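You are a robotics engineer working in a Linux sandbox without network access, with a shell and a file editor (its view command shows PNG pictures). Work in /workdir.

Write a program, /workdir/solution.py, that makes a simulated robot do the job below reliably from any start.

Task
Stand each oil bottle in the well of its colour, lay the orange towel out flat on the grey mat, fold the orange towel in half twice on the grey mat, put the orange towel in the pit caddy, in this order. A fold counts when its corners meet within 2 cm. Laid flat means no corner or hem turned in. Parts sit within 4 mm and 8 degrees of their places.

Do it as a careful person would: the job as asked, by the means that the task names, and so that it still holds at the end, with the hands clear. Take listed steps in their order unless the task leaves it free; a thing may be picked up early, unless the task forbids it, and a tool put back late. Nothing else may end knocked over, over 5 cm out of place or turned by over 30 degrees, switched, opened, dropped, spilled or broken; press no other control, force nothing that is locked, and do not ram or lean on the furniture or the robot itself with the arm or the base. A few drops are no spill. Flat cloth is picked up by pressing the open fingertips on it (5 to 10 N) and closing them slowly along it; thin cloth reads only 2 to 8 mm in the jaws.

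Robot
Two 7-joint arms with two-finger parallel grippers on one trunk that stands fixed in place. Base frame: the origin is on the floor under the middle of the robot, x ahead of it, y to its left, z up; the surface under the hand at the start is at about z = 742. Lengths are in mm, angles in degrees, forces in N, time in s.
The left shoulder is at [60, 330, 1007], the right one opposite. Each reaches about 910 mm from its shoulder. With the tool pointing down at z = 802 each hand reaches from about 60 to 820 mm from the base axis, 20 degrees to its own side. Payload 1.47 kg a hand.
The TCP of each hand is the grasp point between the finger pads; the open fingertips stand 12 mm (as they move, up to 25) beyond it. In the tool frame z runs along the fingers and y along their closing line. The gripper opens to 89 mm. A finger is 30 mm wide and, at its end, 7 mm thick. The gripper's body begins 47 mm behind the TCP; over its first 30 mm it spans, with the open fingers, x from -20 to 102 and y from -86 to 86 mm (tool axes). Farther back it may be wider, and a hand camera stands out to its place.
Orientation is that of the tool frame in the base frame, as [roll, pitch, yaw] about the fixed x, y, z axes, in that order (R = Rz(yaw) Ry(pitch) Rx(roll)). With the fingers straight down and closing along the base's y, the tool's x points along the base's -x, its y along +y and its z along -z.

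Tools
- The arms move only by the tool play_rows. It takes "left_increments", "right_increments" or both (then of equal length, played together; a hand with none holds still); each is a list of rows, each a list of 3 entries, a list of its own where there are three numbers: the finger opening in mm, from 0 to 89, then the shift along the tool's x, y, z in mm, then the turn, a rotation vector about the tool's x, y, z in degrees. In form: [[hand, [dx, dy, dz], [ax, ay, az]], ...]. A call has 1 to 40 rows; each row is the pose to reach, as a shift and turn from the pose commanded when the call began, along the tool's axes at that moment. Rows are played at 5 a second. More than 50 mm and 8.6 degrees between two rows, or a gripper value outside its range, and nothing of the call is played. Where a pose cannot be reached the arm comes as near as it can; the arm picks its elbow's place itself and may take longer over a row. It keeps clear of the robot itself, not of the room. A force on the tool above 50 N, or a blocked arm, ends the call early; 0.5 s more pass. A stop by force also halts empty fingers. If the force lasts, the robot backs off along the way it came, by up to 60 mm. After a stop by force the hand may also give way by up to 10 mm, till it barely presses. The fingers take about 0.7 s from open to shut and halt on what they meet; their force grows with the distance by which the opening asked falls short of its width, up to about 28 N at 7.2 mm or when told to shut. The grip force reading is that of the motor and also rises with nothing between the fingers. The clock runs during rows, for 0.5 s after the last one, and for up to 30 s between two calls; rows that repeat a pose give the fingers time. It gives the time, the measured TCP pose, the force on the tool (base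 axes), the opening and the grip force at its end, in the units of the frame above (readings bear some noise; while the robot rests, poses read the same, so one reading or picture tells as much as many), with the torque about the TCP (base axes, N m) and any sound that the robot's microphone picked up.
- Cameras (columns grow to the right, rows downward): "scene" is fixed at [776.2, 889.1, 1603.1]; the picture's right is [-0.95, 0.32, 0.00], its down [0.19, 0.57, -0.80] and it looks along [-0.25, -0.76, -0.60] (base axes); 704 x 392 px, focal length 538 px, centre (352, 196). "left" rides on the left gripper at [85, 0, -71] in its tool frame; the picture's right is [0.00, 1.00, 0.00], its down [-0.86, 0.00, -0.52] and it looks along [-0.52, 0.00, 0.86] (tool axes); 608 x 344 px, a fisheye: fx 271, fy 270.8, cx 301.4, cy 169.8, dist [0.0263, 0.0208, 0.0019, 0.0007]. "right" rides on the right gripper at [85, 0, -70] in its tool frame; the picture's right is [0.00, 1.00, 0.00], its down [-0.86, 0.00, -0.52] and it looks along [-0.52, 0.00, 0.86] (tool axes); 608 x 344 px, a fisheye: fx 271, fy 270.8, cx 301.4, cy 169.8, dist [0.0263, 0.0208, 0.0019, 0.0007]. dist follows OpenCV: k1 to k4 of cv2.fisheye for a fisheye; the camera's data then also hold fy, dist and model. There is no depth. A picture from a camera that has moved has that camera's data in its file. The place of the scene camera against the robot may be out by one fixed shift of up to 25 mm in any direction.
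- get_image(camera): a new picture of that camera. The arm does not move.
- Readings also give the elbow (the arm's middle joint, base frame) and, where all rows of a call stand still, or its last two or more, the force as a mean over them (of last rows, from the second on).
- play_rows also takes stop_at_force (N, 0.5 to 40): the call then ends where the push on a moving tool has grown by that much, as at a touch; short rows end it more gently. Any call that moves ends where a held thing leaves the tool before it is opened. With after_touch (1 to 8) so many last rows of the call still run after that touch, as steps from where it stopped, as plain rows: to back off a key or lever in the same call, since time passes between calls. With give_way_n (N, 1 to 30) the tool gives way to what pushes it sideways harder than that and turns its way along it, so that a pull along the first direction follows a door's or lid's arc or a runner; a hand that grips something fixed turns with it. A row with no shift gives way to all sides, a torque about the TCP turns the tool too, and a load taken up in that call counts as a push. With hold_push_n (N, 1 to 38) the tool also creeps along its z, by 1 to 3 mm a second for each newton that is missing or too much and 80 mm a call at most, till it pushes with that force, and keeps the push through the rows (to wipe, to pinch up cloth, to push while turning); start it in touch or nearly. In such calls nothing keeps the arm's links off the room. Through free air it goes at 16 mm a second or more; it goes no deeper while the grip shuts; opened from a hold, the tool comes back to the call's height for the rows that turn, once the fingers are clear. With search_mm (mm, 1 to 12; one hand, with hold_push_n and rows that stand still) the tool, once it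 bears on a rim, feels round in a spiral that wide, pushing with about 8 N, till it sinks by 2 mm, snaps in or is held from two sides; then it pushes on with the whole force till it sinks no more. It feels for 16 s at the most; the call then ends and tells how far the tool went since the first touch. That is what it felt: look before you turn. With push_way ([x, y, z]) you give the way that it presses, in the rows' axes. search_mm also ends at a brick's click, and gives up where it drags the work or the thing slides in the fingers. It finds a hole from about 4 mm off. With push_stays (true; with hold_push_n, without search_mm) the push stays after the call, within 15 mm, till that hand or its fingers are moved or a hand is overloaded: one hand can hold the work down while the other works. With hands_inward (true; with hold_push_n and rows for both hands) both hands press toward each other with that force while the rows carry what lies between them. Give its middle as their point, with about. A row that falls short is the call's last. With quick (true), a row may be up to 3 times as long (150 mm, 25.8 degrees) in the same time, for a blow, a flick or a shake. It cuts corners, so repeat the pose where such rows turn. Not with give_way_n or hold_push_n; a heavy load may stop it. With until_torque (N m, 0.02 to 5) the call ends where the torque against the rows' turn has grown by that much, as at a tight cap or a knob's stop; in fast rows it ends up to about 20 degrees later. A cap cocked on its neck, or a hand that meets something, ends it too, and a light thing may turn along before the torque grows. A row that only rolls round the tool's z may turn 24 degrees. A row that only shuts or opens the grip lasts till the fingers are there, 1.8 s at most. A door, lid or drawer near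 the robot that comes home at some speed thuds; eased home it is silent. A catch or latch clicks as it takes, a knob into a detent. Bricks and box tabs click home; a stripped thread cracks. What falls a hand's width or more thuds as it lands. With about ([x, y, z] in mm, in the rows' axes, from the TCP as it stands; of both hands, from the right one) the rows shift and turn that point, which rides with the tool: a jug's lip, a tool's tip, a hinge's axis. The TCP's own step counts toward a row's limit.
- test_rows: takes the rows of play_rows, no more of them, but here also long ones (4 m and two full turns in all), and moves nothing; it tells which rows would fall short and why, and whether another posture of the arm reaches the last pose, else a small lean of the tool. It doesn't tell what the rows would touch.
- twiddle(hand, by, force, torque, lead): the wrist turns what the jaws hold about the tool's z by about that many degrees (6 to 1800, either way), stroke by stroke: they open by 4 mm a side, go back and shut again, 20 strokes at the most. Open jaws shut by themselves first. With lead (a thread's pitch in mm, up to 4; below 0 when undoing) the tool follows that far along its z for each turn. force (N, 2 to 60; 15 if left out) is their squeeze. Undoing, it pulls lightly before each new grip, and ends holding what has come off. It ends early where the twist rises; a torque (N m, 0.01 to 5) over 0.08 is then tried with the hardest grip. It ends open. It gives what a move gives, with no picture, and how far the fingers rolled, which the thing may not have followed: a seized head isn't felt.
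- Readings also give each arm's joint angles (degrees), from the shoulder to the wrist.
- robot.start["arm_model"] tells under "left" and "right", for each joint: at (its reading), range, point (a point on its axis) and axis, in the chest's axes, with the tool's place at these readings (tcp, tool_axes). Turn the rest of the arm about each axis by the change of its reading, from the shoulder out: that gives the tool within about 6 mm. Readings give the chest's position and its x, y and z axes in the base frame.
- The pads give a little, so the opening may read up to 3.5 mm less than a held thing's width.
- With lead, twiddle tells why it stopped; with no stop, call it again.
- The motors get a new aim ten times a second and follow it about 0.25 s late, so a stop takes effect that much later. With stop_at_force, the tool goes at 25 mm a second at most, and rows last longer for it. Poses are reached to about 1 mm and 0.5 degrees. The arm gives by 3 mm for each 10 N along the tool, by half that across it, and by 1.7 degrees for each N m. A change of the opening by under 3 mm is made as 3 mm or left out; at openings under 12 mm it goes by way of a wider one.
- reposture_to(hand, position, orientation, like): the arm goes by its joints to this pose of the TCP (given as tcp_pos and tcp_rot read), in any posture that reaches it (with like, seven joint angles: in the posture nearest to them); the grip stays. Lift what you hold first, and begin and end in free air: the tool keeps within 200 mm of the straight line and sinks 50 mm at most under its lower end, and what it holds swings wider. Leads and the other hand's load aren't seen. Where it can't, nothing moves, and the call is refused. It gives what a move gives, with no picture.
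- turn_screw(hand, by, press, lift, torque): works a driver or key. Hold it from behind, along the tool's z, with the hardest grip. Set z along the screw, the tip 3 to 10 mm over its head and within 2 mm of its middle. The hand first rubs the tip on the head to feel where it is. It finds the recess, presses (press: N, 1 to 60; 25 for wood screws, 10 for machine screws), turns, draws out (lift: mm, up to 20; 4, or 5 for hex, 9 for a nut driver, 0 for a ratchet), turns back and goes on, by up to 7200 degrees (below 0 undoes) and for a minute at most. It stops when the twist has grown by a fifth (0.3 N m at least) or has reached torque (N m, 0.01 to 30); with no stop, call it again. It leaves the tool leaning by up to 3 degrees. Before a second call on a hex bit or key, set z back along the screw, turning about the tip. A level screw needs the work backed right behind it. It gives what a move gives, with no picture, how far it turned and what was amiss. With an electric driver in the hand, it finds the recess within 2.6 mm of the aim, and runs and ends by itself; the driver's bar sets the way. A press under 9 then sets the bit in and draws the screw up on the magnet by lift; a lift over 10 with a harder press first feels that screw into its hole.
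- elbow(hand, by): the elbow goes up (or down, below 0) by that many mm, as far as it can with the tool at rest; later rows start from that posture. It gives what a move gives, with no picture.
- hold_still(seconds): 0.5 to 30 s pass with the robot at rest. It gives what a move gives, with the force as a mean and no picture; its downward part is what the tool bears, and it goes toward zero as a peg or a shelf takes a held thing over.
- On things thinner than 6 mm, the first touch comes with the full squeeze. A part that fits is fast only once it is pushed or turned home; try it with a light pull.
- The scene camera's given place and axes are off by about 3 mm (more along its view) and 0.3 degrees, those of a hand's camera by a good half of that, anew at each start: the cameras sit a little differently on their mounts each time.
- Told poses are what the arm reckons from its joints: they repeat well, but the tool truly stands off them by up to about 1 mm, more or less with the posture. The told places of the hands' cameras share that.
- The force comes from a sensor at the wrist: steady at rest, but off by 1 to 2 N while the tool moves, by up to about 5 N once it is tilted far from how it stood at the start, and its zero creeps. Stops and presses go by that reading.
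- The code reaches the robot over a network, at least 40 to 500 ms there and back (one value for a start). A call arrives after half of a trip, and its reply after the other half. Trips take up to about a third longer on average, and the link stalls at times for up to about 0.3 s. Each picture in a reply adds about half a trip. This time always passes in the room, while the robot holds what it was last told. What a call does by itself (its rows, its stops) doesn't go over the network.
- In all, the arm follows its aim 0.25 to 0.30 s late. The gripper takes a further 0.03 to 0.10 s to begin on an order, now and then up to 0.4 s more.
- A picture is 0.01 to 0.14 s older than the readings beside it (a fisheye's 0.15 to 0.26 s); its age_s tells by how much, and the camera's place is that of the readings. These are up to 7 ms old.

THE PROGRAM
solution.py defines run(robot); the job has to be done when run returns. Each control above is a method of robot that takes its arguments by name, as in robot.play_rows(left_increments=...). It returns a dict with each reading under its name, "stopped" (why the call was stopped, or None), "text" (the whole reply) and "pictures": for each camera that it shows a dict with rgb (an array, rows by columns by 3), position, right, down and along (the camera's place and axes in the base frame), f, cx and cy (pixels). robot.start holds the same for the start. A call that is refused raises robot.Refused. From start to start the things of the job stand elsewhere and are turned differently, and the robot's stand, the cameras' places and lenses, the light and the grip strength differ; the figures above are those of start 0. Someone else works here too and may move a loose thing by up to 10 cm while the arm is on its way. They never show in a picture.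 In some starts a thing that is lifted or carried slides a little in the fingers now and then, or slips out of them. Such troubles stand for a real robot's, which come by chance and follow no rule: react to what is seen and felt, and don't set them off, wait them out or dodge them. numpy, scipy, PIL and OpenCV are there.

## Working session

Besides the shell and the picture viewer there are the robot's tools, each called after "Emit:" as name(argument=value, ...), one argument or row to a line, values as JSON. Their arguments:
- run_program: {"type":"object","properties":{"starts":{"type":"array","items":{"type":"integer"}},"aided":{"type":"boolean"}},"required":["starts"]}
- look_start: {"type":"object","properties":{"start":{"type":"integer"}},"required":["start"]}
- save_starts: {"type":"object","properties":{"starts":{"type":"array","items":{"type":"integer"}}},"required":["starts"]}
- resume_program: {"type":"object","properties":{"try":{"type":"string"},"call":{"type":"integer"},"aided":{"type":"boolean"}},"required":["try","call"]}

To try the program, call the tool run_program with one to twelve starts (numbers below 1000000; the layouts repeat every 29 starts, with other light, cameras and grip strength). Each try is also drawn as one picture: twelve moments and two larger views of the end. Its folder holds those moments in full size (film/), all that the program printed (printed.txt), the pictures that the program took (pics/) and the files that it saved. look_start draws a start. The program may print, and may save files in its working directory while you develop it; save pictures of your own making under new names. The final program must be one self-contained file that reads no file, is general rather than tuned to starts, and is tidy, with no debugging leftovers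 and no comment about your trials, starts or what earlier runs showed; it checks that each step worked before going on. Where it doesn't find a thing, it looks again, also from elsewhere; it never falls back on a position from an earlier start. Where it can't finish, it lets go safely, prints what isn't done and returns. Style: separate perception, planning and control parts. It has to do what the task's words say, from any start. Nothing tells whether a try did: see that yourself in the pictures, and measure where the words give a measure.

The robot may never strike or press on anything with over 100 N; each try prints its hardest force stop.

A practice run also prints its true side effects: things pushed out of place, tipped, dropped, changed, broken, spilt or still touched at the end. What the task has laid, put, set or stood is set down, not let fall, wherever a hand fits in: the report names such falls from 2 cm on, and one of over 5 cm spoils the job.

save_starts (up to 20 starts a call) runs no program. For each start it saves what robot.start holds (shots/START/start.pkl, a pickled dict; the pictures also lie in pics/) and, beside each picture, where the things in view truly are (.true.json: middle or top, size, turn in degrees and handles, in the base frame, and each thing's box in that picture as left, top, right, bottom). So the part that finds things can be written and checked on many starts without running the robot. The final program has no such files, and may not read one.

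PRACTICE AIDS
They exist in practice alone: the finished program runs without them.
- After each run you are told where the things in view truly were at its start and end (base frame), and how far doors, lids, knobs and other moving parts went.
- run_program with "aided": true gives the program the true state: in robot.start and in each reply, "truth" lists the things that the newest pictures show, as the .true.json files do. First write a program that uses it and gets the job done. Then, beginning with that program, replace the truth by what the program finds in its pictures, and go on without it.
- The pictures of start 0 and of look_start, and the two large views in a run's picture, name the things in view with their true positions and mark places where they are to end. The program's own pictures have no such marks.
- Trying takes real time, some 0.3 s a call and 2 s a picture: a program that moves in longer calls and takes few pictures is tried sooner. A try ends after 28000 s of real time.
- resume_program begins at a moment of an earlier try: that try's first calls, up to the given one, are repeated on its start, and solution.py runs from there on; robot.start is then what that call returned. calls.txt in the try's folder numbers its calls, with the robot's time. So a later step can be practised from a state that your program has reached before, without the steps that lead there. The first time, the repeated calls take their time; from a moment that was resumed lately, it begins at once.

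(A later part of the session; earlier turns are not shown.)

```bash
cd /workdir && cat src/c_plan.py src/c_plan2.py
```

```text
# ======================================================================================
# Planning
# ======================================================================================

def bearing(hand, xy):
    """Heading from a hand's shoulder to a place."""
    return heading(np.asarray(xy)[:2] - SHOULDER[hand][:2])


def roll(hand, pose):
    """About the angle of the wrist's last joint; 0 with the camera away from the shoulder."""
    return wrap(pose.yaw - bearing(hand, pose.pos))


def wrist_of(hand, pose):
    """The way from the shoulder to the wrist, and the tool's z."""
    axis = rotation(pose).apply([0.0, 0.0, 1.0])
    return pose.pos - WRIST_TO_TCP * axis - SHOULDER[hand], axis


def stretch(hand, pose):
    """How far the arm has to reach for a pose."""
    wrist, axis = wrist_of(hand, pose)
    return float(np.hypot(wrist @ axis, norm(np.cross(wrist, axis)) - WRIST_OFFSET))


def strain(hand, pose):
    """By how much the wrist is too far from the shoulder or too near to it."""
    return max(stretch(hand, pose) - EASY_STRETCH, ELBOW_ROOM - norm(wrist_of(hand, pose)[0][:2]), 0.0)


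def easiest(hand, poses):
    """The first of some poses that doesn't strain the arm, or else the one that does so least."""
    strained = []
    for pose in poses:
        if not strain(hand, pose):
            return pose
        strained.append(pose)
    return min(strained, key=lambda pose: strain(hand, pose))


def within_reach(hand, pose):
    """Brings the fingertips to a pose's place, swung out or in just as far as the arm needs."""
    outward = way(bearing(hand, pose.pos))
    return easiest(hand, (by_fingertip(pose._replace(lean=pose.lean + extra * outward))
                          for extra in sorted(range(-36, 61, 3), key=abs)))


def drawn_in(hand, pose, limit=FULL_STRETCH):
    """The pose, moved toward the shoulder just as far as the arm needs."""
    inward = -way(bearing(hand, pose.pos))
    while stretch(hand, pose) > limit:
        pose = shifted(pose, 3.0 * inward)
    return pose


def view_pose(hand, xy, height, yaw=None):
    """Puts the hand's camera over a place on the table, or as nearly over it as it gets."""
    outward = bearing(hand, xy)
    yaw = outward if yaw is None else yaw

    def tilted(extra):
        pose = pose_at(xy, TABLE, yaw, OPEN, CLEAR_VIEW * way(yaw) + extra * way(outward))
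        ray = rotation(pose).apply([*way(CLEAR_VIEW) @ [[0.0, 0.0, 1.0], [-1.0, 0.0, 0.0]]])
        return pose._replace(pos=pose.pos + ray * height / ray[2] - rotation(pose).apply(CAMERA_IN_TOOL))

    return drawn_in(hand, easiest(hand, map(tilted, sorted(range(-20, 50, 2), key=abs))), EASY_STRETCH)


def rest_pose(hand):
    return pose_at((520.0, 400.0) if hand == "left" else (400.0, -450.0), 1080.0, 0.0, OPEN)


def blend(hand, a, b, share):
    """The pose part of the way from a to b; the wrist never rolls through its far side."""
    turn = roll(hand, b) - roll(hand, a) + wrap(bearing(hand, b.pos) - bearing(hand, a.pos))
    return Pose(a.pos + (b.pos - a.pos) * share, a.yaw + turn * share,
                a.lean + (b.lean - a.lean) * share, a.grip + (b.grip - a.grip) * share)


def rows_needed(hand, a, b, step):
    turn = blend(hand, a, b, 1.0).yaw - a.yaw
    slant = np.radians(max(norm(a.lean), norm(b.lean)))
    angle = np.hypot(turn, norm(b.lean - a.lean)) * (1 + 0.35 * slant)
    return int(np.ceil(max(norm(b.pos - a.pos) / step, angle / 7.8, 1.0)))


# ------------------------------------------------------------------------------ bottles

Grip = namedtuple("Grip", "depth height width opening release turns pitches")
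Grip.__doc__ = """Where a bottle is held: how far beyond the TCP and how high over its foot; its width there;
the openings for taking and leaving it; and the yaws against the row and the pitches that fit at a well."""
BY_BODY = Grip(0.0, 66.0, 26.0, 46.0, 42.0, (0.0, 180.0), range(0, 21, 5))
BY_CAP = Grip(17.0, 80.0, 18.0, 38.0, 26.0, (90.0, -90.0), range(15, 41, 5))
OVER_BOTTLES = BOTTLE_HEIGHT + 8.0      # lift that takes a held bottle over the others


class BottleGrasp(namedtuple("BottleGrasp", "grip pitch pick_yaw place_yaw")):
    def pose(self, xy, yaw, lift, opening):
        """The pose of the left hand round an upright bottle that is `lift` above the caddy's floor."""
        z = FLOOR + self.grip.height + lift + (0.1 * self.pitch if self.grip is BY_BODY else 0.0)
        pose = pose_at(xy, z, yaw, opening, self.pitch * way(yaw))
        return pose._replace(pos=pose.pos - rotation(pose).apply([0.0, 0.0, self.grip.depth]))


def finger_room(xy, yaw, opening, others):
    """The clearance between open fingers round a bottle and other upright bottles."""
    offsets = np.abs((np.reshape(others, (-1, 2)) - xy) @ np.transpose([way(yaw), left_of(way(yaw))]))
    beyond = (offsets - [15.0, opening / 2 + 12.0]).clip(0)
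    return np.linalg.norm(beyond, axis=1).min(initial=99.0) - BOTTLE_RADIUS


def plan_bottle(caddy, bottle, colour, others):
    """The most upright way to carry a bottle to its well.

    Fingers round its body have to close across the row, to pass the bottles beside it. Where the
    arm doesn't reach the row in that way, they hold the cap and close along the row.
    """
    well, options = caddy.well(colour), []
    for grip in (BY_BODY, BY_CAP):
        for pitch, turn, skew, aside in product(grip.pitches, grip.turns, (0, -10, 10), (0, -30, 30, -60, 60, 90)):
            yaw = heading(caddy.row) + turn + skew
            grasp = BottleGrasp(grip, pitch, (bearing("left", bottle) if pitch else yaw) + aside, yaw)
            poses = grasp.pose(bottle, grasp.pick_yaw, OVER_BOTTLES, 0.0), grasp.pose(well, yaw, OVER_BOTTLES, 0.0)
            need, wrist = max(stretch("left", pose) for pose in poses), max(abs(roll("left", pose)) for pose in poses)
            cost = (pitch + 0.7 * abs(skew) + 0.05 * (wrist + abs(aside)) + 0.5 * max(wrist - 110.0, 0.0)
                    + 0.2 * max(need - EASY_STRETCH, 0.0) + 5.0 * max(need - FULL_STRETCH, 0.0) + 15.0 * (grip is BY_CAP)
                    + 4.0 * max(3.0 - finger_room(bottle, grasp.pick_yaw, grip.opening, others), 0.0))
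            options.append((cost, grasp))
    return min(options, key=lambda entry: entry[0])[1]


# ---------------------------------------------------------------------------- clearances

Room = namedtuple("Room", "caddy mat")


def balls(hand, pose):
    """Centres and radii of balls that cover a hand, its wrist and its forearm."""
    finger = pose.grip / 2 + 2.0
    shape = np.array([[0, -finger, 5, 16], [0, finger, 5, 16], [0, -finger - 6, -28, 20],
                      [0, finger + 6, -28, 20], [0, -62, -66, 25], [0, 62, -66, 25],
                      [0, 0, -72, 32], [45, 0, -72, 27], [82, 0, -72, 26], [0, 0, -135, 50],
                      [0, 0, -190, 50], [0, 0, -WRIST_TO_TCP, 60]], float)
    centres = pose.pos + rotation(pose).apply(shape[:, :3])
    back = [*-way(bearing(hand, centres[-1])), 0.35]
    forearm = centres[-1] + np.outer([76, 150, 225, 300], back)
    return np.vstack([centres, forearm]), np.append(shape[:, 3], [62.0] * 4)


def gap_between(poses):
    """The clearance between the two arms."""
    (a, a_radii), (b, b_radii) = (balls(hand, poses[hand]) for hand in HANDS)
    return float((np.linalg.norm(a[:, None] - b, axis=2) - a_radii[:, None] - b_radii).min())


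def gap_to_room(caddy, hand, pose):
    """The clearance from an arm to the caddy and its bottles, and from all but the fingers to the table."""
    centres, radii = balls(hand, pose)
    offsets = (centres[:, :2] - caddy.middle) @ np.transpose([caddy.inward, caddy.row])
    to_walls = np.abs(offsets - [WELLS_TO_MIDDLE, 0.0]) - np.array(CADDY_SIZE) / 2
    to_bottles = np.abs(offsets) - [BOTTLE_RADIUS, 2 * WELL_PITCH + BOTTLE_RADIUS]
    gaps = [np.linalg.norm(np.column_stack([level, centres[:, 2] - top]).clip(0), axis=1) - radii
            for level, top in ((to_walls, RIM + 4.0), (to_bottles, FLOOR + BOTTLE_HEIGHT))]
    return float(min(np.min(gaps), (centres[:, 2] - radii)[4:].min() - TABLE))


def least_gap(start, legs):
    """The least clearance between the arms on their way through poses."""
    poses, gaps = dict(start), []
    for leg in legs:
        gaps += [gap_between({h: blend(h, poses[h], leg.get(h, poses[h]), share) for h in HANDS})
                 for share in np.linspace(0.125, 1.0, 8)]
        poses.update(leg)
    return min(gaps)


def plan_travel(now, goals):
    """Legs that take the hands to their goals through free air without meeting each other."""
    ends = {**now, **goals}
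    singly = [[{hand: goals[hand]} for hand in order if hand in goals] for order in (HANDS, HANDS[::-1])]
    aside = [[{a: rest_pose(a)}, {b: ends[b]}] + ([{a: goals[a]}] if a in goals else [])
             for a, b in (HANDS, HANDS[::-1]) if b in goals]
    apart = [[{hand: rest_pose(hand) for hand in HANDS}, goals]]
    options = [[goals]] + singly + aside + apart
    wanted = min(40.0, gap_between(now) - 1.0, gap_between(ends) - 1.0 if len(goals) == 2 else 40.0)
    return max(options, key=lambda legs: min(least_gap(now, legs), wanted))


def awkwardness(room, hand, pose):
    """The cost of a pose; over 10 where the arm can't take it or would come near something.

    The farther the robot stands from the table, the less room its elbows have behind it.
    """
    too_near = max(225.0, -room.mat.depth(np.zeros(2)) - 60.0) - norm(wrist_of(hand, pose)[0][:2])
    return (norm(pose.lean) / 25.0 + (abs(roll(hand, pose)) / 150.0) ** 4
            + max(abs(roll(hand, pose)) - 145.0, 0.0) + max(too_near, 0.0) + max(too_near / 60.0 + 1.0, 0.0)
            + max(stretch(hand, pose) - FULL_STRETCH, 0.0)
            + 2.0 * max(12.0 - gap_to_room(room.caddy, hand, pose), 0.0)
            + 2.0 * max(RIGHT_LIMIT + 16.0 - room.mat.side(balls(hand, pose)[0][:2, :2]).min(), 0.0))


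# --------------------------------------------------------------------- spreading the towel

class Pinch(namedtuple("Pinch", "pose slide")):
    """The open hand on the cloth, and the way that it slides while it shuts."""

    def shut(self, pressed):
        """Poses that shut the hand, given the one in which its open fingers press on the cloth."""
        return [shifted(pressed, self.slide)._replace(grip=0.0)]


class EdgePinch(namedtuple("EdgePinch", "pose inward scoop")):
    """The inner finger stands still on the cloth while the outer one sweeps the edge up against it.
    The hand leans `scoop` degrees further meanwhile, which keeps the outer finger on the mat."""

    def shut(self, pressed):
        def half_gap(tilt, gap):
            level, upward = gap / 2 * way(tilt)
            return np.array([*(level * self.inward), upward])

        tilt = pressed.lean @ self.inward
        inner, lean = fingertip(pressed) + half_gap(tilt, pressed.grip), pressed.lean + self.scoop * self.inward
        return [by_fingertip(Pose(inner - half_gap(tilt + self.scoop, gap), pressed.yaw, lean, grip))
                for gap, grip in ((pressed.grip / 2, pressed.grip / 2), (9.0, 0.0))]


Hold = namedtuple("Hold", "places span stale")
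Hold.__doc__ = "Where the hands let go, how far apart, and for how many rounds the towel has opened no more."


class Pair(namedtuple("Pair", "yaws span out slant")):
    """Two hands whose fingertips hold the towel `span` apart, across the heading `out`.

    `yaws` gives the yaw of each against that heading; they lean toward each other by `slant`.
    """

    def at(self, middle, z):
        left = left_of(way(self.out))
        return {hand: within_reach(hand, pose_at(middle + side * self.span / 2 * left, z,
                                                 self.out + self.yaws[hand], 0.0, -side * self.slant * left))
                for hand, side in zip(HANDS, (1.0, -1.0))}


def pair_of(poses, slant=0.0):
    across = (fingertip(poses["left"]) - fingertip(poses["right"]))[:2]
    out = heading(across) - 90.0
    return Pair({hand: wrap(pose.yaw - out) for hand, pose in poses.items()}, norm(across), out, slant)


def middle_of(poses):
    return np.mean([fingertip(pose)[:2] for pose in poses.values()], axis=0)


def pinch_at(hand, xy, yaw, opening, slide=(0.0, 0.0), pitch=0.0):
    """A pinch with both fingertips on the table: for reach, it may only tip about its closing line."""
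    outward = np.sign(way(yaw) @ way(bearing(hand, xy)))
    for extra in range(0, 31, 2):
        tilt = np.clip(pitch + outward * extra, -30.0, 30.0)
        pose = by_fingertip(pose_at(xy + np.clip(0.6 * tilt, -7.0, 7.0) * way(yaw), TABLE, yaw,
                                    opening, tilt * way(yaw)))
        if stretch(hand, pose) < EASY_STRETCH:
            break
    return Pinch(pose, np.array(slide, float))


def approach(pinches):
    """The poses from which the hands come down on the cloth."""
    return {hand: drawn_in(hand, shifted(pinch.pose, z=150.0)) for hand, pinch in pinches.items()}


def clear_side(room, front, length, width):
    """How far to the left of the mat's middle the towel can lie, clear of the caddy."""
    wells = np.array([room.caddy.well(colour) for colour in room.caddy.order])
    for side in np.arange(200.0 - width / 2, width / 2 - 240.0, -5.0):
        hem = np.linspace(*(room.mat.place(front + depth, side + width / 2) for depth in (0.0, length)), 20)
        if (min(room.caddy.distance(xy) for xy in hem) > 30.0
                and np.linalg.norm(hem[:14, None] - wells, axis=2).min() > 90.0):
            break
    return float(side)


def plan_lift(mat, poses, slant):
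    """Legs that lift the towel with both hands and bring it over the front of the mat."""
    middle, front = middle_of(poses), mat.place(110.0, 0.0)
    raised = {hand: drawn_in(hand, shifted(pose, z=170.0)._replace(grip=0.0)) for hand, pose in poses.items()}
    square = pair_of(poses, slant)._replace(out=heading(mat.out))
    return [raised, square.at((middle + front) / 2, CARRY), square.at(front, CARRY)]


def can_lift(mat, pinches, slant):
    """Whether both hands can pinch, lift and lay without meeting or winding a wrist round."""
    poses = {hand: pinch.pose for hand, pinch in pinches.items()}
    if gap_between(poses) < 18.0:
        return False
    legs = [poses] + plan_lift(mat, poses, slant)
    legs.append(pair_of(legs[-1], slant).at(mat.place(300.0, -40.0), TABLE + 30.0))
    rolls = np.array([[roll(hand, leg[hand]) for hand in HANDS] for leg in legs])
    return (np.abs(rolls).max() < 148.0 and np.abs(np.diff(rolls, axis=0)).max() < 150.0
            and least_gap(approach(pinches), legs) > 18.0)


def straddles(room, hand, tip, inset):
    """Ways in which a hand can take a tip of the towel between its fingers, with their costs."""
    xy, opening = tip.xy + inset * tip.inward, 38.0 + inset
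    for _ in range(12):
        fingers = xy + np.outer([-0.5, 0.5], opening * left_of(tip.inward))
        if room.mat.depth(fingers).min() < -12.0 or room.mat.side(fingers).min() < RIGHT_LIMIT + 20.0:
            xy, opening = xy + 3.0 * tip.inward, min(opening + 5.0, 86.0)
    moved = norm(xy - tip.xy) - inset
    options = [(abs(skew) / 50.0, pinch_at(hand, xy, heading(tip.inward) + turn + skew, opening, pitch=pitch))
               for turn, skew, pitch in product((0.0, 180.0), (0.0, 30.0, -30.0), (0.0, 20.0, -20.0))]
    return [(cost + moved / 20.0 + awkwardness(room, hand, pinch.pose), pinch) for cost, pinch in options]


def hem_pinches(room, hand, tip, along):
    """Ways in which a hand can gather a square corner along one of its hems, with their costs."""
    inward = left_of(along) * np.sign(left_of(along) @ tip.inward)
    xy = tip.xy + 11.0 * inward + 19.0 * along
    if not (85.0 < tip.angle < 118.0 and 0.5 < along @ tip.inward < 0.87 and room.mat.depth(tip.xy) > -12.0):
        return []
    options = [pinch_at(hand, xy, heading(inward) + turn, 42.0, 16.0 * along, pitch)
               for turn, pitch in product((0.0, 180.0), (0.0, 13.0, -13.0, 24.0, -24.0))]
    return [(awkwardness(room, hand, pinch.pose), pinch) for pinch in options]


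def doubt(tip):
    """True corners are mostly sharp, and the stripe runs far from them."""
    return max(tip.angle - 108.0, 0.0) / 8.0 + 2.0 * np.clip((60.0 - tip.to_stripe) / 30.0, 0.0, 1.0)


def promise(edge, lengthwise):
    """What holding an edge by its ends is worth: a short hem most, part of a long hem least."""
    straight = np.clip((0.25 - edge.bulge / edge.length) / 0.15, 0.0, 1.0)
    worth = (1.5 * straight * (edge.length < 395.0) - max(220.0 - edge.length, 0.0) / 30.0
             + min(edge.length, 300.0) / 200.0 - 2.0 * lengthwise * (edge.length < 330.0))
    if edge.stripe_off is not None and edge.length < 290.0:
        worth += 3.0 * (np.clip((80.0 - abs(edge.stripe_off)) / 35.0, 0.0, 1.0) * (0.5 + 0.5 * straight)
                        * np.clip((50.0 - edge.stripe_slant) / 20.0, 0.0, 1.0))
    return worth


def repetition(last, left, right):
    """The cost of taking the towel once more in the way that has just led nowhere."""
    if last is None:
        return 0.0
    again = sum(np.linalg.norm(last.places - tip.xy, axis=1).min() < 75.0 for tip in (left, right))
    return 5.0 * (last.span > WIDE_HOLD and norm(left.xy - right.xy) > WIDE_HOLD) + 2.5 * last.stale * (again == 2)


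def plan_tips(room, cloth, inset, last):
    """Pinches for both hands on the two most promising tips that they can take together."""
    tips, plans = cloth.tips(), []
    known = {(hand, tip.index): straddles(room, hand, tip, inset) for hand in HANDS for tip in tips}
    for left, right in permutations(tips, 2):
        across = left.xy - right.xy
        if norm(across) < 125.0 or unit(across) @ room.mat.left < -0.35:
            continue
        options = [[(cost + 0.8, pinch) for cost, pinch in known[hand, tip.index]]
                   + hem_pinches(room, hand, tip, along)
                   for hand, tip, along in (("left", left, -unit(across)), ("right", right, unit(across)))]
        base = (doubt(left) + doubt(right) + repetition(last, left, right)
                - promise(cloth.edge(left, right), cloth.lengthwise(left.xy, right.xy)))
        base += 0.7 * (left_of(across) @ (left.inward + right.inward) > 0.0)
        plans += [(base + 0.4 * (cost + more), {"left": a, "right": b})
                  for (cost, a), (more, b) in product(*options) if max(cost, more) < 6.0]
    for cost, plan in sorted(plans, key=lambda entry: entry[0])[:3000]:
        if can_lift(room.mat, plan, TRAIL_SLANT):
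            dbg('tips',[(r1(t.xy),round(t.angle)) for t in tips],round(cost,1))
            return plan
    return None


def plan_tip(room, cloth, inset):
    """A pinch for one hand on the likeliest corner."""
    options = [(doubt(tip) + cost + (hand == "left"), {hand: pinch}) for tip in cloth.tips() for hand in HANDS
               for cost, pinch in straddles(room, hand, tip, inset)]
    options += [(6.0 + awkwardness(room, hand, pinch.pose), {hand: pinch}) for hand in HANDS
                for pinch in (pinch_at(hand, cloth.middle, yaw, 60.0) for yaw in range(0, 360, 45))]
    return min(options, key=lambda entry: entry[0])[1]


def plan_hem(room, cloth):
    """Pinches on the corners of a short hem that lies flat and doesn't face away from the robot."""
    for left, right in permutations(cloth.tips(), 2):
        edge, across = cloth.edge(left, right), unit(left.xy - right.xy)
        if (edge.stripe_off is None or not 222.0 < edge.length < 270.0 or edge.bulge > 12.0
                or abs(edge.stripe_off) > 28.0 or edge.stripe_slant > 8.0 or across @ room.mat.left < -0.3
                or left_of(across) @ left.inward > 0.0):
            continue
        options = hem_pinches(room, "left", left, -across), hem_pinches(room, "right", right, across)
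        plans = [(cost + more, {"left": a, "right": b}) for (cost, a), (more, b) in product(*options)]
        for cost, plan in sorted(plans, key=lambda entry: entry[0]):
            if cost < 6.0 and can_lift(room.mat, plan, 0.0):
                return plan
    return None


def plan_trail(room, pair):
    """Legs that draw the hanging towel away from the robot, so that its free end trails.

    A wide hold is laid askew, which turns one of the short hems toward the robot.
    """
    mat, low, options = room.mat, TABLE + 25.0, []
    hang = min(TOWEL_LENGTH * TOWEL_WIDTH / (pair.span + 45.0), TOWEL_LENGTH) - 15.0
    skew = TRAIL_SKEW if pair.span > WIDE_HOLD else 0.0
    for less, depth, side in product((0.0, 30.0, 60.0), (310.0, 285.0, 260.0), range(30, -101, -15)):
        laying = pair._replace(span=min(pair.span, 370.0) - less * (skew > 0.0), out=heading(mat.out) + skew)
        poses = laying.at(mat.place(depth, side), low)
        left, right = (fingertip(poses[hand])[:2] for hand in HANDS)
        faults = [-215.0 - mat.side(right), 55.0 - room.caddy.distance(left), norm(poses["left"].lean) - 42.0,
                  18.0 - gap_between(poses)]
        faults += [10.0 - gap_to_room(room.caddy, hand, pose._replace(grip=60.0)) for hand, pose in poses.items()]
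        options.append((max(0.0, *faults), len(options), laying, depth, side))
        if not options[-1][0]:
            break
    fault, _, laying, depth, side = min(options)
    first, touch = 15.0 + laying.span / 2 * np.sin(np.radians(skew)), TABLE + hang
    travel = depth - first
    half = max(touch - 0.4 * travel, low + 0.45 * (touch - low))
    stops = [(first - 25.0, CARRY), (first - 25.0, min(touch + 45.0, CARRY)), (first, touch + 10.0), (first + 0.55 * travel, half),
             (depth, max(half - 0.55 * travel, low + 10.0)), (depth, low + fault)]
    return [laying.at(mat.place(depth, side), z) for depth, z in stops]


def plan_lay(room, pair, length, width):
    """Legs that lay the towel flat toward the robot, and where its middle comes to lie."""
    front = FRONT if length > width else FRONT - 20.0
    side = clear_side(room, front, length, width)
    stops = ((length + 13.0, CARRY - TABLE), (length + 13.0, length - 2.0), (length - 69.0, length - 95.0),
             (105.0, 93.0), (15.0, 19.0), (-10.0, 5.0))
    return ([pair.at(room.mat.place(front + depth, side), TABLE + z) for depth, z in stops],
            room.mat.place(front + length / 2, side))


def plan_draw(mat, hand, pose):
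    """Legs in which one hand lifts the towel and draws it out along the front of the mat."""
    toward, middle = (-1.0, 45.0) if hand == "right" else (1.0, 50.0)
    stops = [(pose.pos[:2], max(pose.pos[2], TABLE + 200.0)), (mat.place(80.0, middle - 170.0 * toward), CARRY + 20.0),
             (mat.place(100.0, middle + 160.0 * toward), TABLE + 95.0), (mat.place(100.0, middle + 170.0 * toward), TABLE + 25.0)]
    wrist = np.clip(roll(hand, pose), -120.0, 120.0)
    return [{hand: within_reach(hand, pose_at(xy, z, bearing(hand, xy) + wrist, 0.0))} for xy, z in stops]
```

```bash
cd /workdir && cat src/c_plan3.py src/d_ctl.py src/e_bottles.py
```

```text
# ----------------------------------------------------------------------- folding the towel

def lies_ready(room, cloth):
    """Whether the flat towel lies lengthwise on the mat, where the hands can fold it."""
    box = cloth.box(room.mat.out)
    return (box.depth > box.width and box.out @ room.mat.out > 0.97 and room.mat.margin(cloth.outline) > 3.0
            and plan_halving(room, cloth) is not None)


def plan_halving(room, cloth):
    """Pinches that raise a ridge across the middle of the flat towel."""
    box = cloth.box(room.mat.out)
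    corners = cloth.corners(box)
    middle, across = corners.mean(0), unit(3.0 * unit(corners[3] - corners[2]) + left_of(box.out))
    options = []
    for hand, side in zip(HANDS, (1.0, -1.0)):
        xy = middle + side * (cloth.reach(middle, side * across) - 22.0) * across
        pinches = (pinch_at(hand, xy, heading(across) + turn, 44.0) for turn in (0.0, 180.0))
        options.append([(awkwardness(room, hand, pinch.pose), pinch) for pinch in pinches])
    plans = [(cost + more, {"left": a, "right": b}) for (cost, a), (more, b) in product(*options)
             if max(cost, more) < 6.0 and gap_between({"left": a.pose, "right": b.pose}) > 18.0]
    return min(plans, key=lambda entry: entry[0])[1] if plans else None


def plan_doubling(room, poses):
    """Legs that lift the ridge till both halves hang, and legs that lay them down together.

    In the bend of the second fold the inner layer gains on the outer one. The left hand leans
    as the halves touch down; that shifts the upper half to the left, and so shares out that gain.
    """
    mat, pair, side = room.mat, pair_of(poses), packet_side(room)
    legs = []
    for depth, z, share in ((200.0, 198.0, 1.0), (160.0, 153.0, 1.0), (100.0, 98.0, 0.7), (20.0, 25.0, 0.2), (0.0, 8.0, 0.0)):
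        legs.append({hand: within_reach(hand, pose_at(
            mat.place(FRONT + 15.0 + depth, side + sign * pair.span / 2), TABLE + z,
            heading(mat.out) + pair.yaws[hand], 0.0, share * lean * mat.out))
            for hand, sign, lean in (("left", 1.0, P['lean1']), ("right", -1.0, 0.0))})
    return [pair.at(middle_of(poses), TABLE + 208.0), legs[0]], legs[1:]


def edge_pinch(xy, inward, bite, tilt, scoop, turn):
    """A pinch on all layers of an edge, with one finger beside it and one `bite` inside it."""
    opening = bite + BESIDE
    pose = pose_at(xy + (bite - opening / 2) * inward, TABLE, heading(inward) + turn, opening, tilt * inward)
    return EdgePinch(by_fingertip(pose), inward, scoop)


def plan_turnover(corner, out):
    """The right hand's pinch on the doubled towel's right edge, which ends at `corner`, and the
    legs that roll that edge over to the left one.

    The hand stays low and leans far: the curved cloth is stiff enough to carry its corners.
    """
    over, bite = left_of(out), P['bite2']
    start, end = corner - 100.0 * out, P['end2'] - bite
    pinch = edge_pinch(start, over, bite, 12.0, P['scoop2'], -90.0)
    stops = ((bite + 4.0, 22.0, 10.0), (bite + 8.0, 40.0, 45.0), (bite + 30.0, 52.0, 62.0), (bite + 70.0, 58.0, 62.0),
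             (end - 70.0, 54.0, 58.0), (end - 20.0, 44.0, 48.0), (end, 32.0, 42.0))
    return pinch, [{"right": by_fingertip(pose_at(start + along * over + P['skew2'] * along / end * out, TABLE + z, pinch.pose.yaw, 0.0, -lean * over))}
                   for along, z, lean in stops]


def plan_release(pose, opening):
    """Poses in which a leaning hand raises its upper finger and draws the lower one from under an edge."""
    aside = -unit(pose.lean)
    closing = rotation(pose).apply([0.0, 1.0, 0.0])
    opened = pose._replace(pos=pose.pos + (opening / 2 - 6.0) * np.sign(closing[2]) * closing, grip=opening)
    return [opened, shifted(opened, 40.0 * aside, 14.0)]


def corner_pinch(room, corner, out):
    """The left hand's pinch on the packet's far left corner, where the towel's four corners lie."""
    pinches = (edge_pinch(corner, way(heading(out) - 135.0), P['bite3'], 14.0, P['scoop3'], turn) for turn in (90.0, -90.0))
    turn = heading(room.caddy.inward) - heading(out)

    def cost(pinch):
        stowed = pose_at(room.caddy.tray + 60.0 * room.caddy.inward, TABLE, pinch.pose.yaw + turn, 0.0)
        return awkwardness(room, "left", pinch.pose) + max(abs(roll("left", stowed)) - 125.0, 0.0) / 3.0

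    return min(pinches, key=cost)


def packet_side(room):
    """Where to lay the doubled towel, so that the hands have room to fold it again and to pick it up."""
    mat, far = room.mat, FRONT + PACKET[0]

    def cost(side):
        pinch, legs = plan_turnover(mat.place(far, side - TOWEL_WIDTH / 2), mat.out)
        folding = [pinch.pose] + [leg["right"] for leg in legs[-3:]] + plan_release(legs[-1]["right"], 30.0)
        pinch = corner_pinch(room, mat.place(far, side + TOWEL_WIDTH / 2 + 20.0), mat.out)
        taking = [pinch.pose] + pinch.shut(shifted(pinch.pose, z=6.0))
        return (max(awkwardness(room, "right", pose) for pose in folding)
                + max(awkwardness(room, "left", pose) for pose in taking) + abs(side - 40.0) / 100.0)

    return min(np.arange(-95.0, clear_side(room, FRONT, PACKET[0] + 30.0, TOWEL_WIDTH + 20.0) + 1.0, 5.0), key=cost)


# ----------------------------------------------------------------------- stowing the towel

def along_diagonal(corner, out, turn, stops):
    """Legs of the left hand, which holds the packet's corner, over the diagonal that starts there."""
    inward = way(heading(out) - 135.0)
    diagonal = -unit(PACKET @ [out, left_of(out)])
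    return [{"left": within_reach("left", pose_at(corner + (P['bite3'] - 4.0) * inward + along * diagonal, TABLE + z,
                                                  heading(inward) + turn, 0.0, lean * inward))} for along, z, lean in stops]


def plan_raising(corner, out, turn):
    """Legs that peel the packet off the mat by its corner, till it hangs higher than the bottles."""
    lean = 14.0 + P['scoop3']
    return along_diagonal(corner, out, turn, ((15.0, 75.0, lean), (60.0, 145.0, 14.0), (135.0, 260.0, 0.0), (135.0, 345.0, 0.0)))


def plan_lowering(caddy, turn):
    """Legs that lay the hanging packet along the tray, with the hand ending away from the bottles."""
    corner = caddy.tray + (PACKET / 2 - INSET) @ [caddy.inward, left_of(caddy.inward)]
    a = P['lean3']
    return along_diagonal(corner, caddy.inward, turn, (
        (135.0, 345.0, 0.0), (145.0, 255.0, a), (150.0, 217.0, a), (120.0, 177.0, a), (80.0, 118.0, a),
        (35.0, 65.0, (a + 14.0) / 2), (0.0, 28.0, 14.0), (-20.0, 15.0, 14.0)))


def plan_fetch(caddy, cloth):
    """A pinch for the left hand on a towel that lies in the tray, clear of the walls and the bottles."""
    axes = np.array([caddy.inward, left_of(caddy.inward)])
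    inside = cloth.outline + 45.0 * np.array([unit(cloth.middle - xy) for xy in cloth.outline])
    offsets = (inside - caddy.tray) @ axes.T
    best = offsets[np.linalg.norm(offsets - [60.0, 30.0], axis=1).argmin()]
    xy = caddy.tray + np.clip(best, [-10.0, -45.0], [70.0, 45.0]) @ axes
    pinches = (pinch_at("left", xy, heading(caddy.inward) + turn, 36.0) for turn in (0.0, 90.0, -90.0, 180.0))
    return {"left": min(pinches, key=lambda pinch: abs(roll("left", pinch.pose)))}
# ======================================================================================
# Control
# ======================================================================================

class Arms:
    """Plays poses on the robot and keeps its latest readings."""

    def __init__(self, robot):
        self.robot = robot
        self.reading = robot.start
        self.grip = {hand: 0.0 if robot.start[hand + "_grasp_force"] > 10 else self.width(hand)
                     for hand in HANDS}

    def turn(self, hand):
        return Rotation.from_euler("xyz", self.reading[hand + "_tcp_rot"], degrees=True)

    def pose(self, hand):
        return pose_from(self.reading[hand + "_tcp_pos"], self.turn(hand), self.grip[hand])

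    def width(self, hand):
        return float(self.reading[hand + "_gripper_width"])

    def force(self, hand):
        return np.array(self.reading[hand + "_force"], float)

    def play(self, rows, **options):
        """One call: `rows` holds, for each row, the poses by hand. True if it ran to its end."""
        for hand in rows[0]:
            back, start = self.turn(hand).inv(), self.pose(hand).pos
            options[hand + "_increments"] = [
                [float(np.clip(row[hand].grip, 0.0, OPEN)),
                 back.apply(row[hand].pos - start).tolist(),
                 (back * rotation(row[hand])).as_rotvec(degrees=True).tolist()] for row in rows]
        self.reading = self.robot.play_rows(**options)
        self.grip.update({hand: pose.grip for hand, pose in rows[-1].items()})
        return not self.reading["stopped"]

    def move(self, goals, step=45.0, least=1, rest=0, **options):
        """Takes hands through poses, in step with each other. True if nothing stopped them.

        `goals` gives a pose or a list of poses by hand, `step` the longest row, `least` the
        fewest rows from one pose to the next, and `rest` the rows of standing still at the end.
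        """
        goals = {hand: [goal] if isinstance(goal, Pose) else list(goal)
                 for hand, goal in goals.items()}
        legs = [{hand: poses[min(i, len(poses) - 1)] for hand, poses in goals.items()}
                for i in range(max(map(len, goals.values())))]
        for _ in range(8):
            start, rows, leg_of_row = {hand: self.pose(hand) for hand in goals}, [], []
            for number, leg in enumerate(legs):
                count = max(least, *(rows_needed(h, start[h], leg[h], step) for h in leg))
                rows += [{h: blend(h, start[h], leg[h], k / count) for h in leg}
                         for k in range(1, count + 1)]
                leg_of_row += [number] * count
                start = leg
            if len(rows) <= 40:
                return self.play((rows + rows[-1:] * rest)[:40], **options)
            if not self.play(rows[:40], **options):
                break
            legs = legs[leg_of_row[40]:]
        return False

    def travel(self, goals, rest=0):
        """Takes hands to poses through free air, each keeping out of the other's way."""
        legs = plan_travel({hand: self.pose(hand) for hand in HANDS}, goals)
        for leg in legs:
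            self.move(leg, rest=rest if leg is legs[-1] else 0)
        for hand, goal in goals.items():
            if goal.pos[2] > TABLE + 220.0:
                self.straighten(hand)

    def shift(self, hands, xy=(0.0, 0.0), z=0.0, **options):
        return self.move({hand: shifted(self.pose(hand), xy, z) for hand in hands}, **options)

    def set_grip(self, hands, grip, least=1, **options):
        return self.move({hand: self.pose(hand)._replace(grip=grip) for hand in hands},
                         least=least, **options)

    def wait(self, seconds):
        self.reading = self.robot.hold_still(seconds=seconds)

    def unwind(self, hand, pose):
        """Goes to a pose by the joints, ending with the elbow up and the wrist unwound."""
        side = -1.0 if hand == "left" else 1.0
        like = [side * bearing(hand, pose.pos), 10, 0, 100, 0, 80, -side * roll(hand, pose)]
        try:
            self.reading = self.robot.reposture_to(
                hand=hand, position=pose.pos.tolist(), like=like,
                orientation=rotation(pose).as_euler("xyz", degrees=True).tolist())
        except self.robot.Refused:
            self.move({hand: pose})

    def straighten(self, hand):
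        """Unwinds an arm, in free air, whose elbow has wandered aside or whose joints have turned over."""
        pose, joints = self.pose(hand), self.reading[hand + "_joint angles"]
        swung = joints[0] - (-1.0 if hand == "left" else 1.0) * heading(wrist_of(hand, pose)[0])
        if abs(wrap(swung)) > 10.0 or abs(joints[2]) > 20.0:
            self.unwind(hand, pose)

    def picture(self, hand):
        picture = dict(self.robot.get_image(camera=hand)["pictures"][hand])
        for key in ("position", "right", "down", "along"):
            picture[key] = np.array(picture[key], float)
        picture["rgb"] = np.ascontiguousarray(picture["rgb"], np.uint8)
        picture["covered"] = gripper_mask(picture, self.pose(hand)._replace(grip=self.width(hand)))
        return picture

    def look(self, hand, pose):
        """Goes to a pose, lets the picture catch up, and takes it."""
        self.travel({hand: pose}, rest=2)
        return self.picture(hand)


# ======================================================================================
# The job
# ======================================================================================

class GiveUp(Exception):
    """A step can't be finished."""


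class Bottles:
    """Finds the caddy and stands the bottles in its wells, with the left hand."""

    SWEEP = ((600.0, 120.0), (740.0, 60.0), (580.0, -80.0), (660.0, 290.0), (450.0, 120.0))

    def __init__(self, arms):
        self.arms = arms
        self.caddy = None
        self.standing = {}

    def read(self, picture, middle, held=None):
        """Updates the caddy and the bottles from a picture; also returns the rings in it."""
        rings = find_rings(picture, middle, 320.0)
        standing = find_standing(picture, middle, 320.0)
        standing.pop(held, None)
        if self.caddy:
            caddy = refit_caddy(self.caddy, rings, standing)
        else:
            row = find_row(rings)
            caddy = row and read_caddy(picture, row)
        if caddy:
            self.caddy, self.standing = caddy, standing
        return bool(caddy), rings

    def survey(self, held=None, turn=0.0):
        """Looks for the caddy where it was, then all over the table, and then at it closely."""
        def view(xy, height, turn=0.0):
            pose = view_pose("left", xy, height, bearing("left", xy) + turn)
            pose = pose._replace(grip=self.arms.grip["left"] if held else OPEN)
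            return self.read(self.arms.look("left", pose), xy, held)

        def closely(turn):
            return view(self.caddy.tray - 70.0 * self.caddy.inward, 300.0, turn)[0]

        if self.caddy and (closely(turn) or closely(turn + 50.0)):
            return
        for xy in self.SWEEP:
            found, rings = view(xy, 430.0)
            named = [ring.xy for ring in rings if ring.colour]
            for aside in (0.0, 50.0, -50.0):
                if not found and len(named) >= 2:
                    found = view(np.median(named, axis=0), 300.0, aside)[0]
            if found and (closely(turn) or closely(turn + 50.0)):
                return
        raise GiveUp("the caddy was not found")

    def left_to_do(self):
        return [colour for colour in self.caddy.order if colour not in self.standing
                or norm(self.standing[colour] - self.caddy.well(colour)) > 6.0]

    def holds(self, grasp):
        return abs(self.arms.width("left") - grasp.grip.width + 0.5) < 5.0

    def lift(self, grasp):
        """How high the foot of a bottle is that the hand holds as planned."""
        return self.arms.pose("left").pos[2] - grasp.pose((0.0, 0.0), 0.0, 0.0, 0.0).pos[2]

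    def pick(self, grasp, colour):
        """Takes an upright bottle; returns where its foot is in the tool's frame, or None."""
        arms, xy = self.arms, self.standing[colour]

        def over(lift, opening=grasp.grip.opening):
            return grasp.pose(xy, grasp.pick_yaw, lift, opening)

        picture = arms.look("left", drawn_in("left", over(OVER_BOTTLES)))
        seen = find_standing(picture, xy, 60.0).get(colour)
        if seen is None or norm(seen - xy) > 15.0:
            return None
        xy = self.standing[colour] = seen
        arms.move({"left": over(48.0)}, step=25.0)
        if arms.move({"left": over(0.0)}, step=5.0, stop_at_force=5.0):
            arms.set_grip(["left"], 0.0, least=3)
            held = arms.pose("left").pos + arms.turn("left").apply([0.0, 0.0, grasp.grip.depth])
            foot = arms.turn("left").inv().apply([*held[:2], FLOOR] - arms.pose("left").pos)
            if self.holds(grasp) and arms.move({"left": over(OVER_BOTTLES, 0.0)}, step=25.0):
                return foot
        self.let_go(grasp)
        return None

    def let_go(self, grasp):
        self.arms.set_grip(["left"], grasp.grip.release, least=2)
        self.arms.shift(["left"], z=max(OVER_BOTTLES - self.lift(grasp), 0.0), step=25.0)

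    def find_well(self, grasp, colour):
        """Carries a bottle over its well; returns the well's exact place."""
        for _ in range(3):
            well = self.caddy.well(colour)
            picture = self.arms.look("left", drawn_in("left", grasp.pose(well, grasp.place_yaw, OVER_BOTTLES, 0.0)))
            if not self.holds(grasp):
                break
            for ring in find_rings(picture, well, 60.0):
                if ring.colour in (colour, None) and norm(ring.xy - well) < 10.0:
                    return ring.xy
            self.survey(held=colour)
        return None

    def line_up(self, grasp, colour, foot, well, offset):
        """Moves the held bottle, just over its well, to a small offset from the well's middle."""
        arms = self.arms
        for _ in range(2):
            place = arms.pose("left").pos + arms.turn("left").apply(foot)
            miss = miss_of_foot(arms.picture("left"), place, well, colour) if self.holds(grasp) else None
            if miss is None:
                return False
            if norm(miss + offset) > 0.5:
                arms.shift(["left"], miss + offset, rest=2)
            if norm(miss + offset) < 2.0:
                break
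        return True

    def seat(self, grasp, colour, foot, well):
        """Lines the held bottle up with its well and lowers it in. True once it stands in it."""
        arms, axes = self.arms, np.array([way(grasp.place_yaw), way(grasp.place_yaw + 90.0)])
        seated = grasp.pose(well, grasp.place_yaw, 0.0, 0.0)
        arms.move({"left": shifted(seated, z=RIM - FLOOR + 22.0)}, step=25.0)
        if not arms.move({"left": shifted(seated, z=RIM - FLOOR + 3.0)}, step=5.0, rest=2, stop_at_force=3.0):
            arms.shift(["left"], z=4.0, rest=2)
        for offset in ((0, 0), (0, 0), (-1, 0), (1, 0), (0, 1), (0, -1), (-2, 0), (2, 0)):
            if not self.line_up(grasp, colour, foot, well, 1.1 * (offset @ axes)):
                return False
            above = self.lift(grasp)
            if arms.shift(["left"], z=-12.0, step=1.5, stop_at_force=3.0):
                arms.shift(["left"], z=-4.0 - self.lift(grasp), step=4.0, stop_at_force=5.0)
            dbg('SEAT', colour, offset, round(self.lift(grasp), 1))
            if self.lift(grasp) < 12.0:
                return True
            arms.shift(["left"], z=above - self.lift(grasp), rest=2)
        return False

    def put_back(self, grasp, xy):
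        arms = self.arms
        arms.shift(["left"], z=max(OVER_BOTTLES - self.lift(grasp), 0.0))
        arms.move({"left": [grasp.pose(xy, grasp.pick_yaw, lift, 0.0) for lift in (OVER_BOTTLES, 30.0)]}, step=25.0)
        arms.move({"left": grasp.pose(xy, grasp.pick_yaw, -5.0, 0.0)}, step=4.0, stop_at_force=4.0)

    def plan(self, colour):
        others = [xy for name, xy in self.standing.items() if name != colour]
        return plan_bottle(self.caddy, self.standing[colour], colour, others)

    def stand(self, colour):
        """Takes one bottle to its well, or else puts it back. True if it went in."""
        grasp = self.plan(colour)
        dbg(colour, grasp)
        foot = self.pick(grasp, colour)
        if foot is None:
            dbg('NOPICK')
            return False
        home = np.array([self.caddy.row, self.caddy.inward]) @ (self.standing[colour] - self.caddy.middle)
        well = self.find_well(grasp, colour)
        done = well is not None and self.seat(grasp, colour, foot, well)
        if done:
            self.standing[colour] = well
        elif self.holds(grasp):
            dbg('PUTBACK')
            self.put_back(grasp, self.caddy.middle + home @ [self.caddy.row, self.caddy.inward])
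        self.let_go(grasp)
        return done

    def stand_all(self):
        """Fills the wells in the order that leaves the camera a clear view of each."""
        for turn in (0.0, 0.0, 40.0, -40.0) * 3:
            self.survey(turn=turn)
            if not self.left_to_do():
                return
            colours = [colour for colour in self.left_to_do() if colour in self.standing]
            dbg('survey', self.caddy, self.standing, self.left_to_do())
            if colours and way(self.plan(colours[0]).place_yaw) @ self.caddy.row < 0.0:
                colours.reverse()
            for colour in colours:
                if not self.stand(colour):
                    break
        raise GiveUp("not every bottle could be stood in its well")
```

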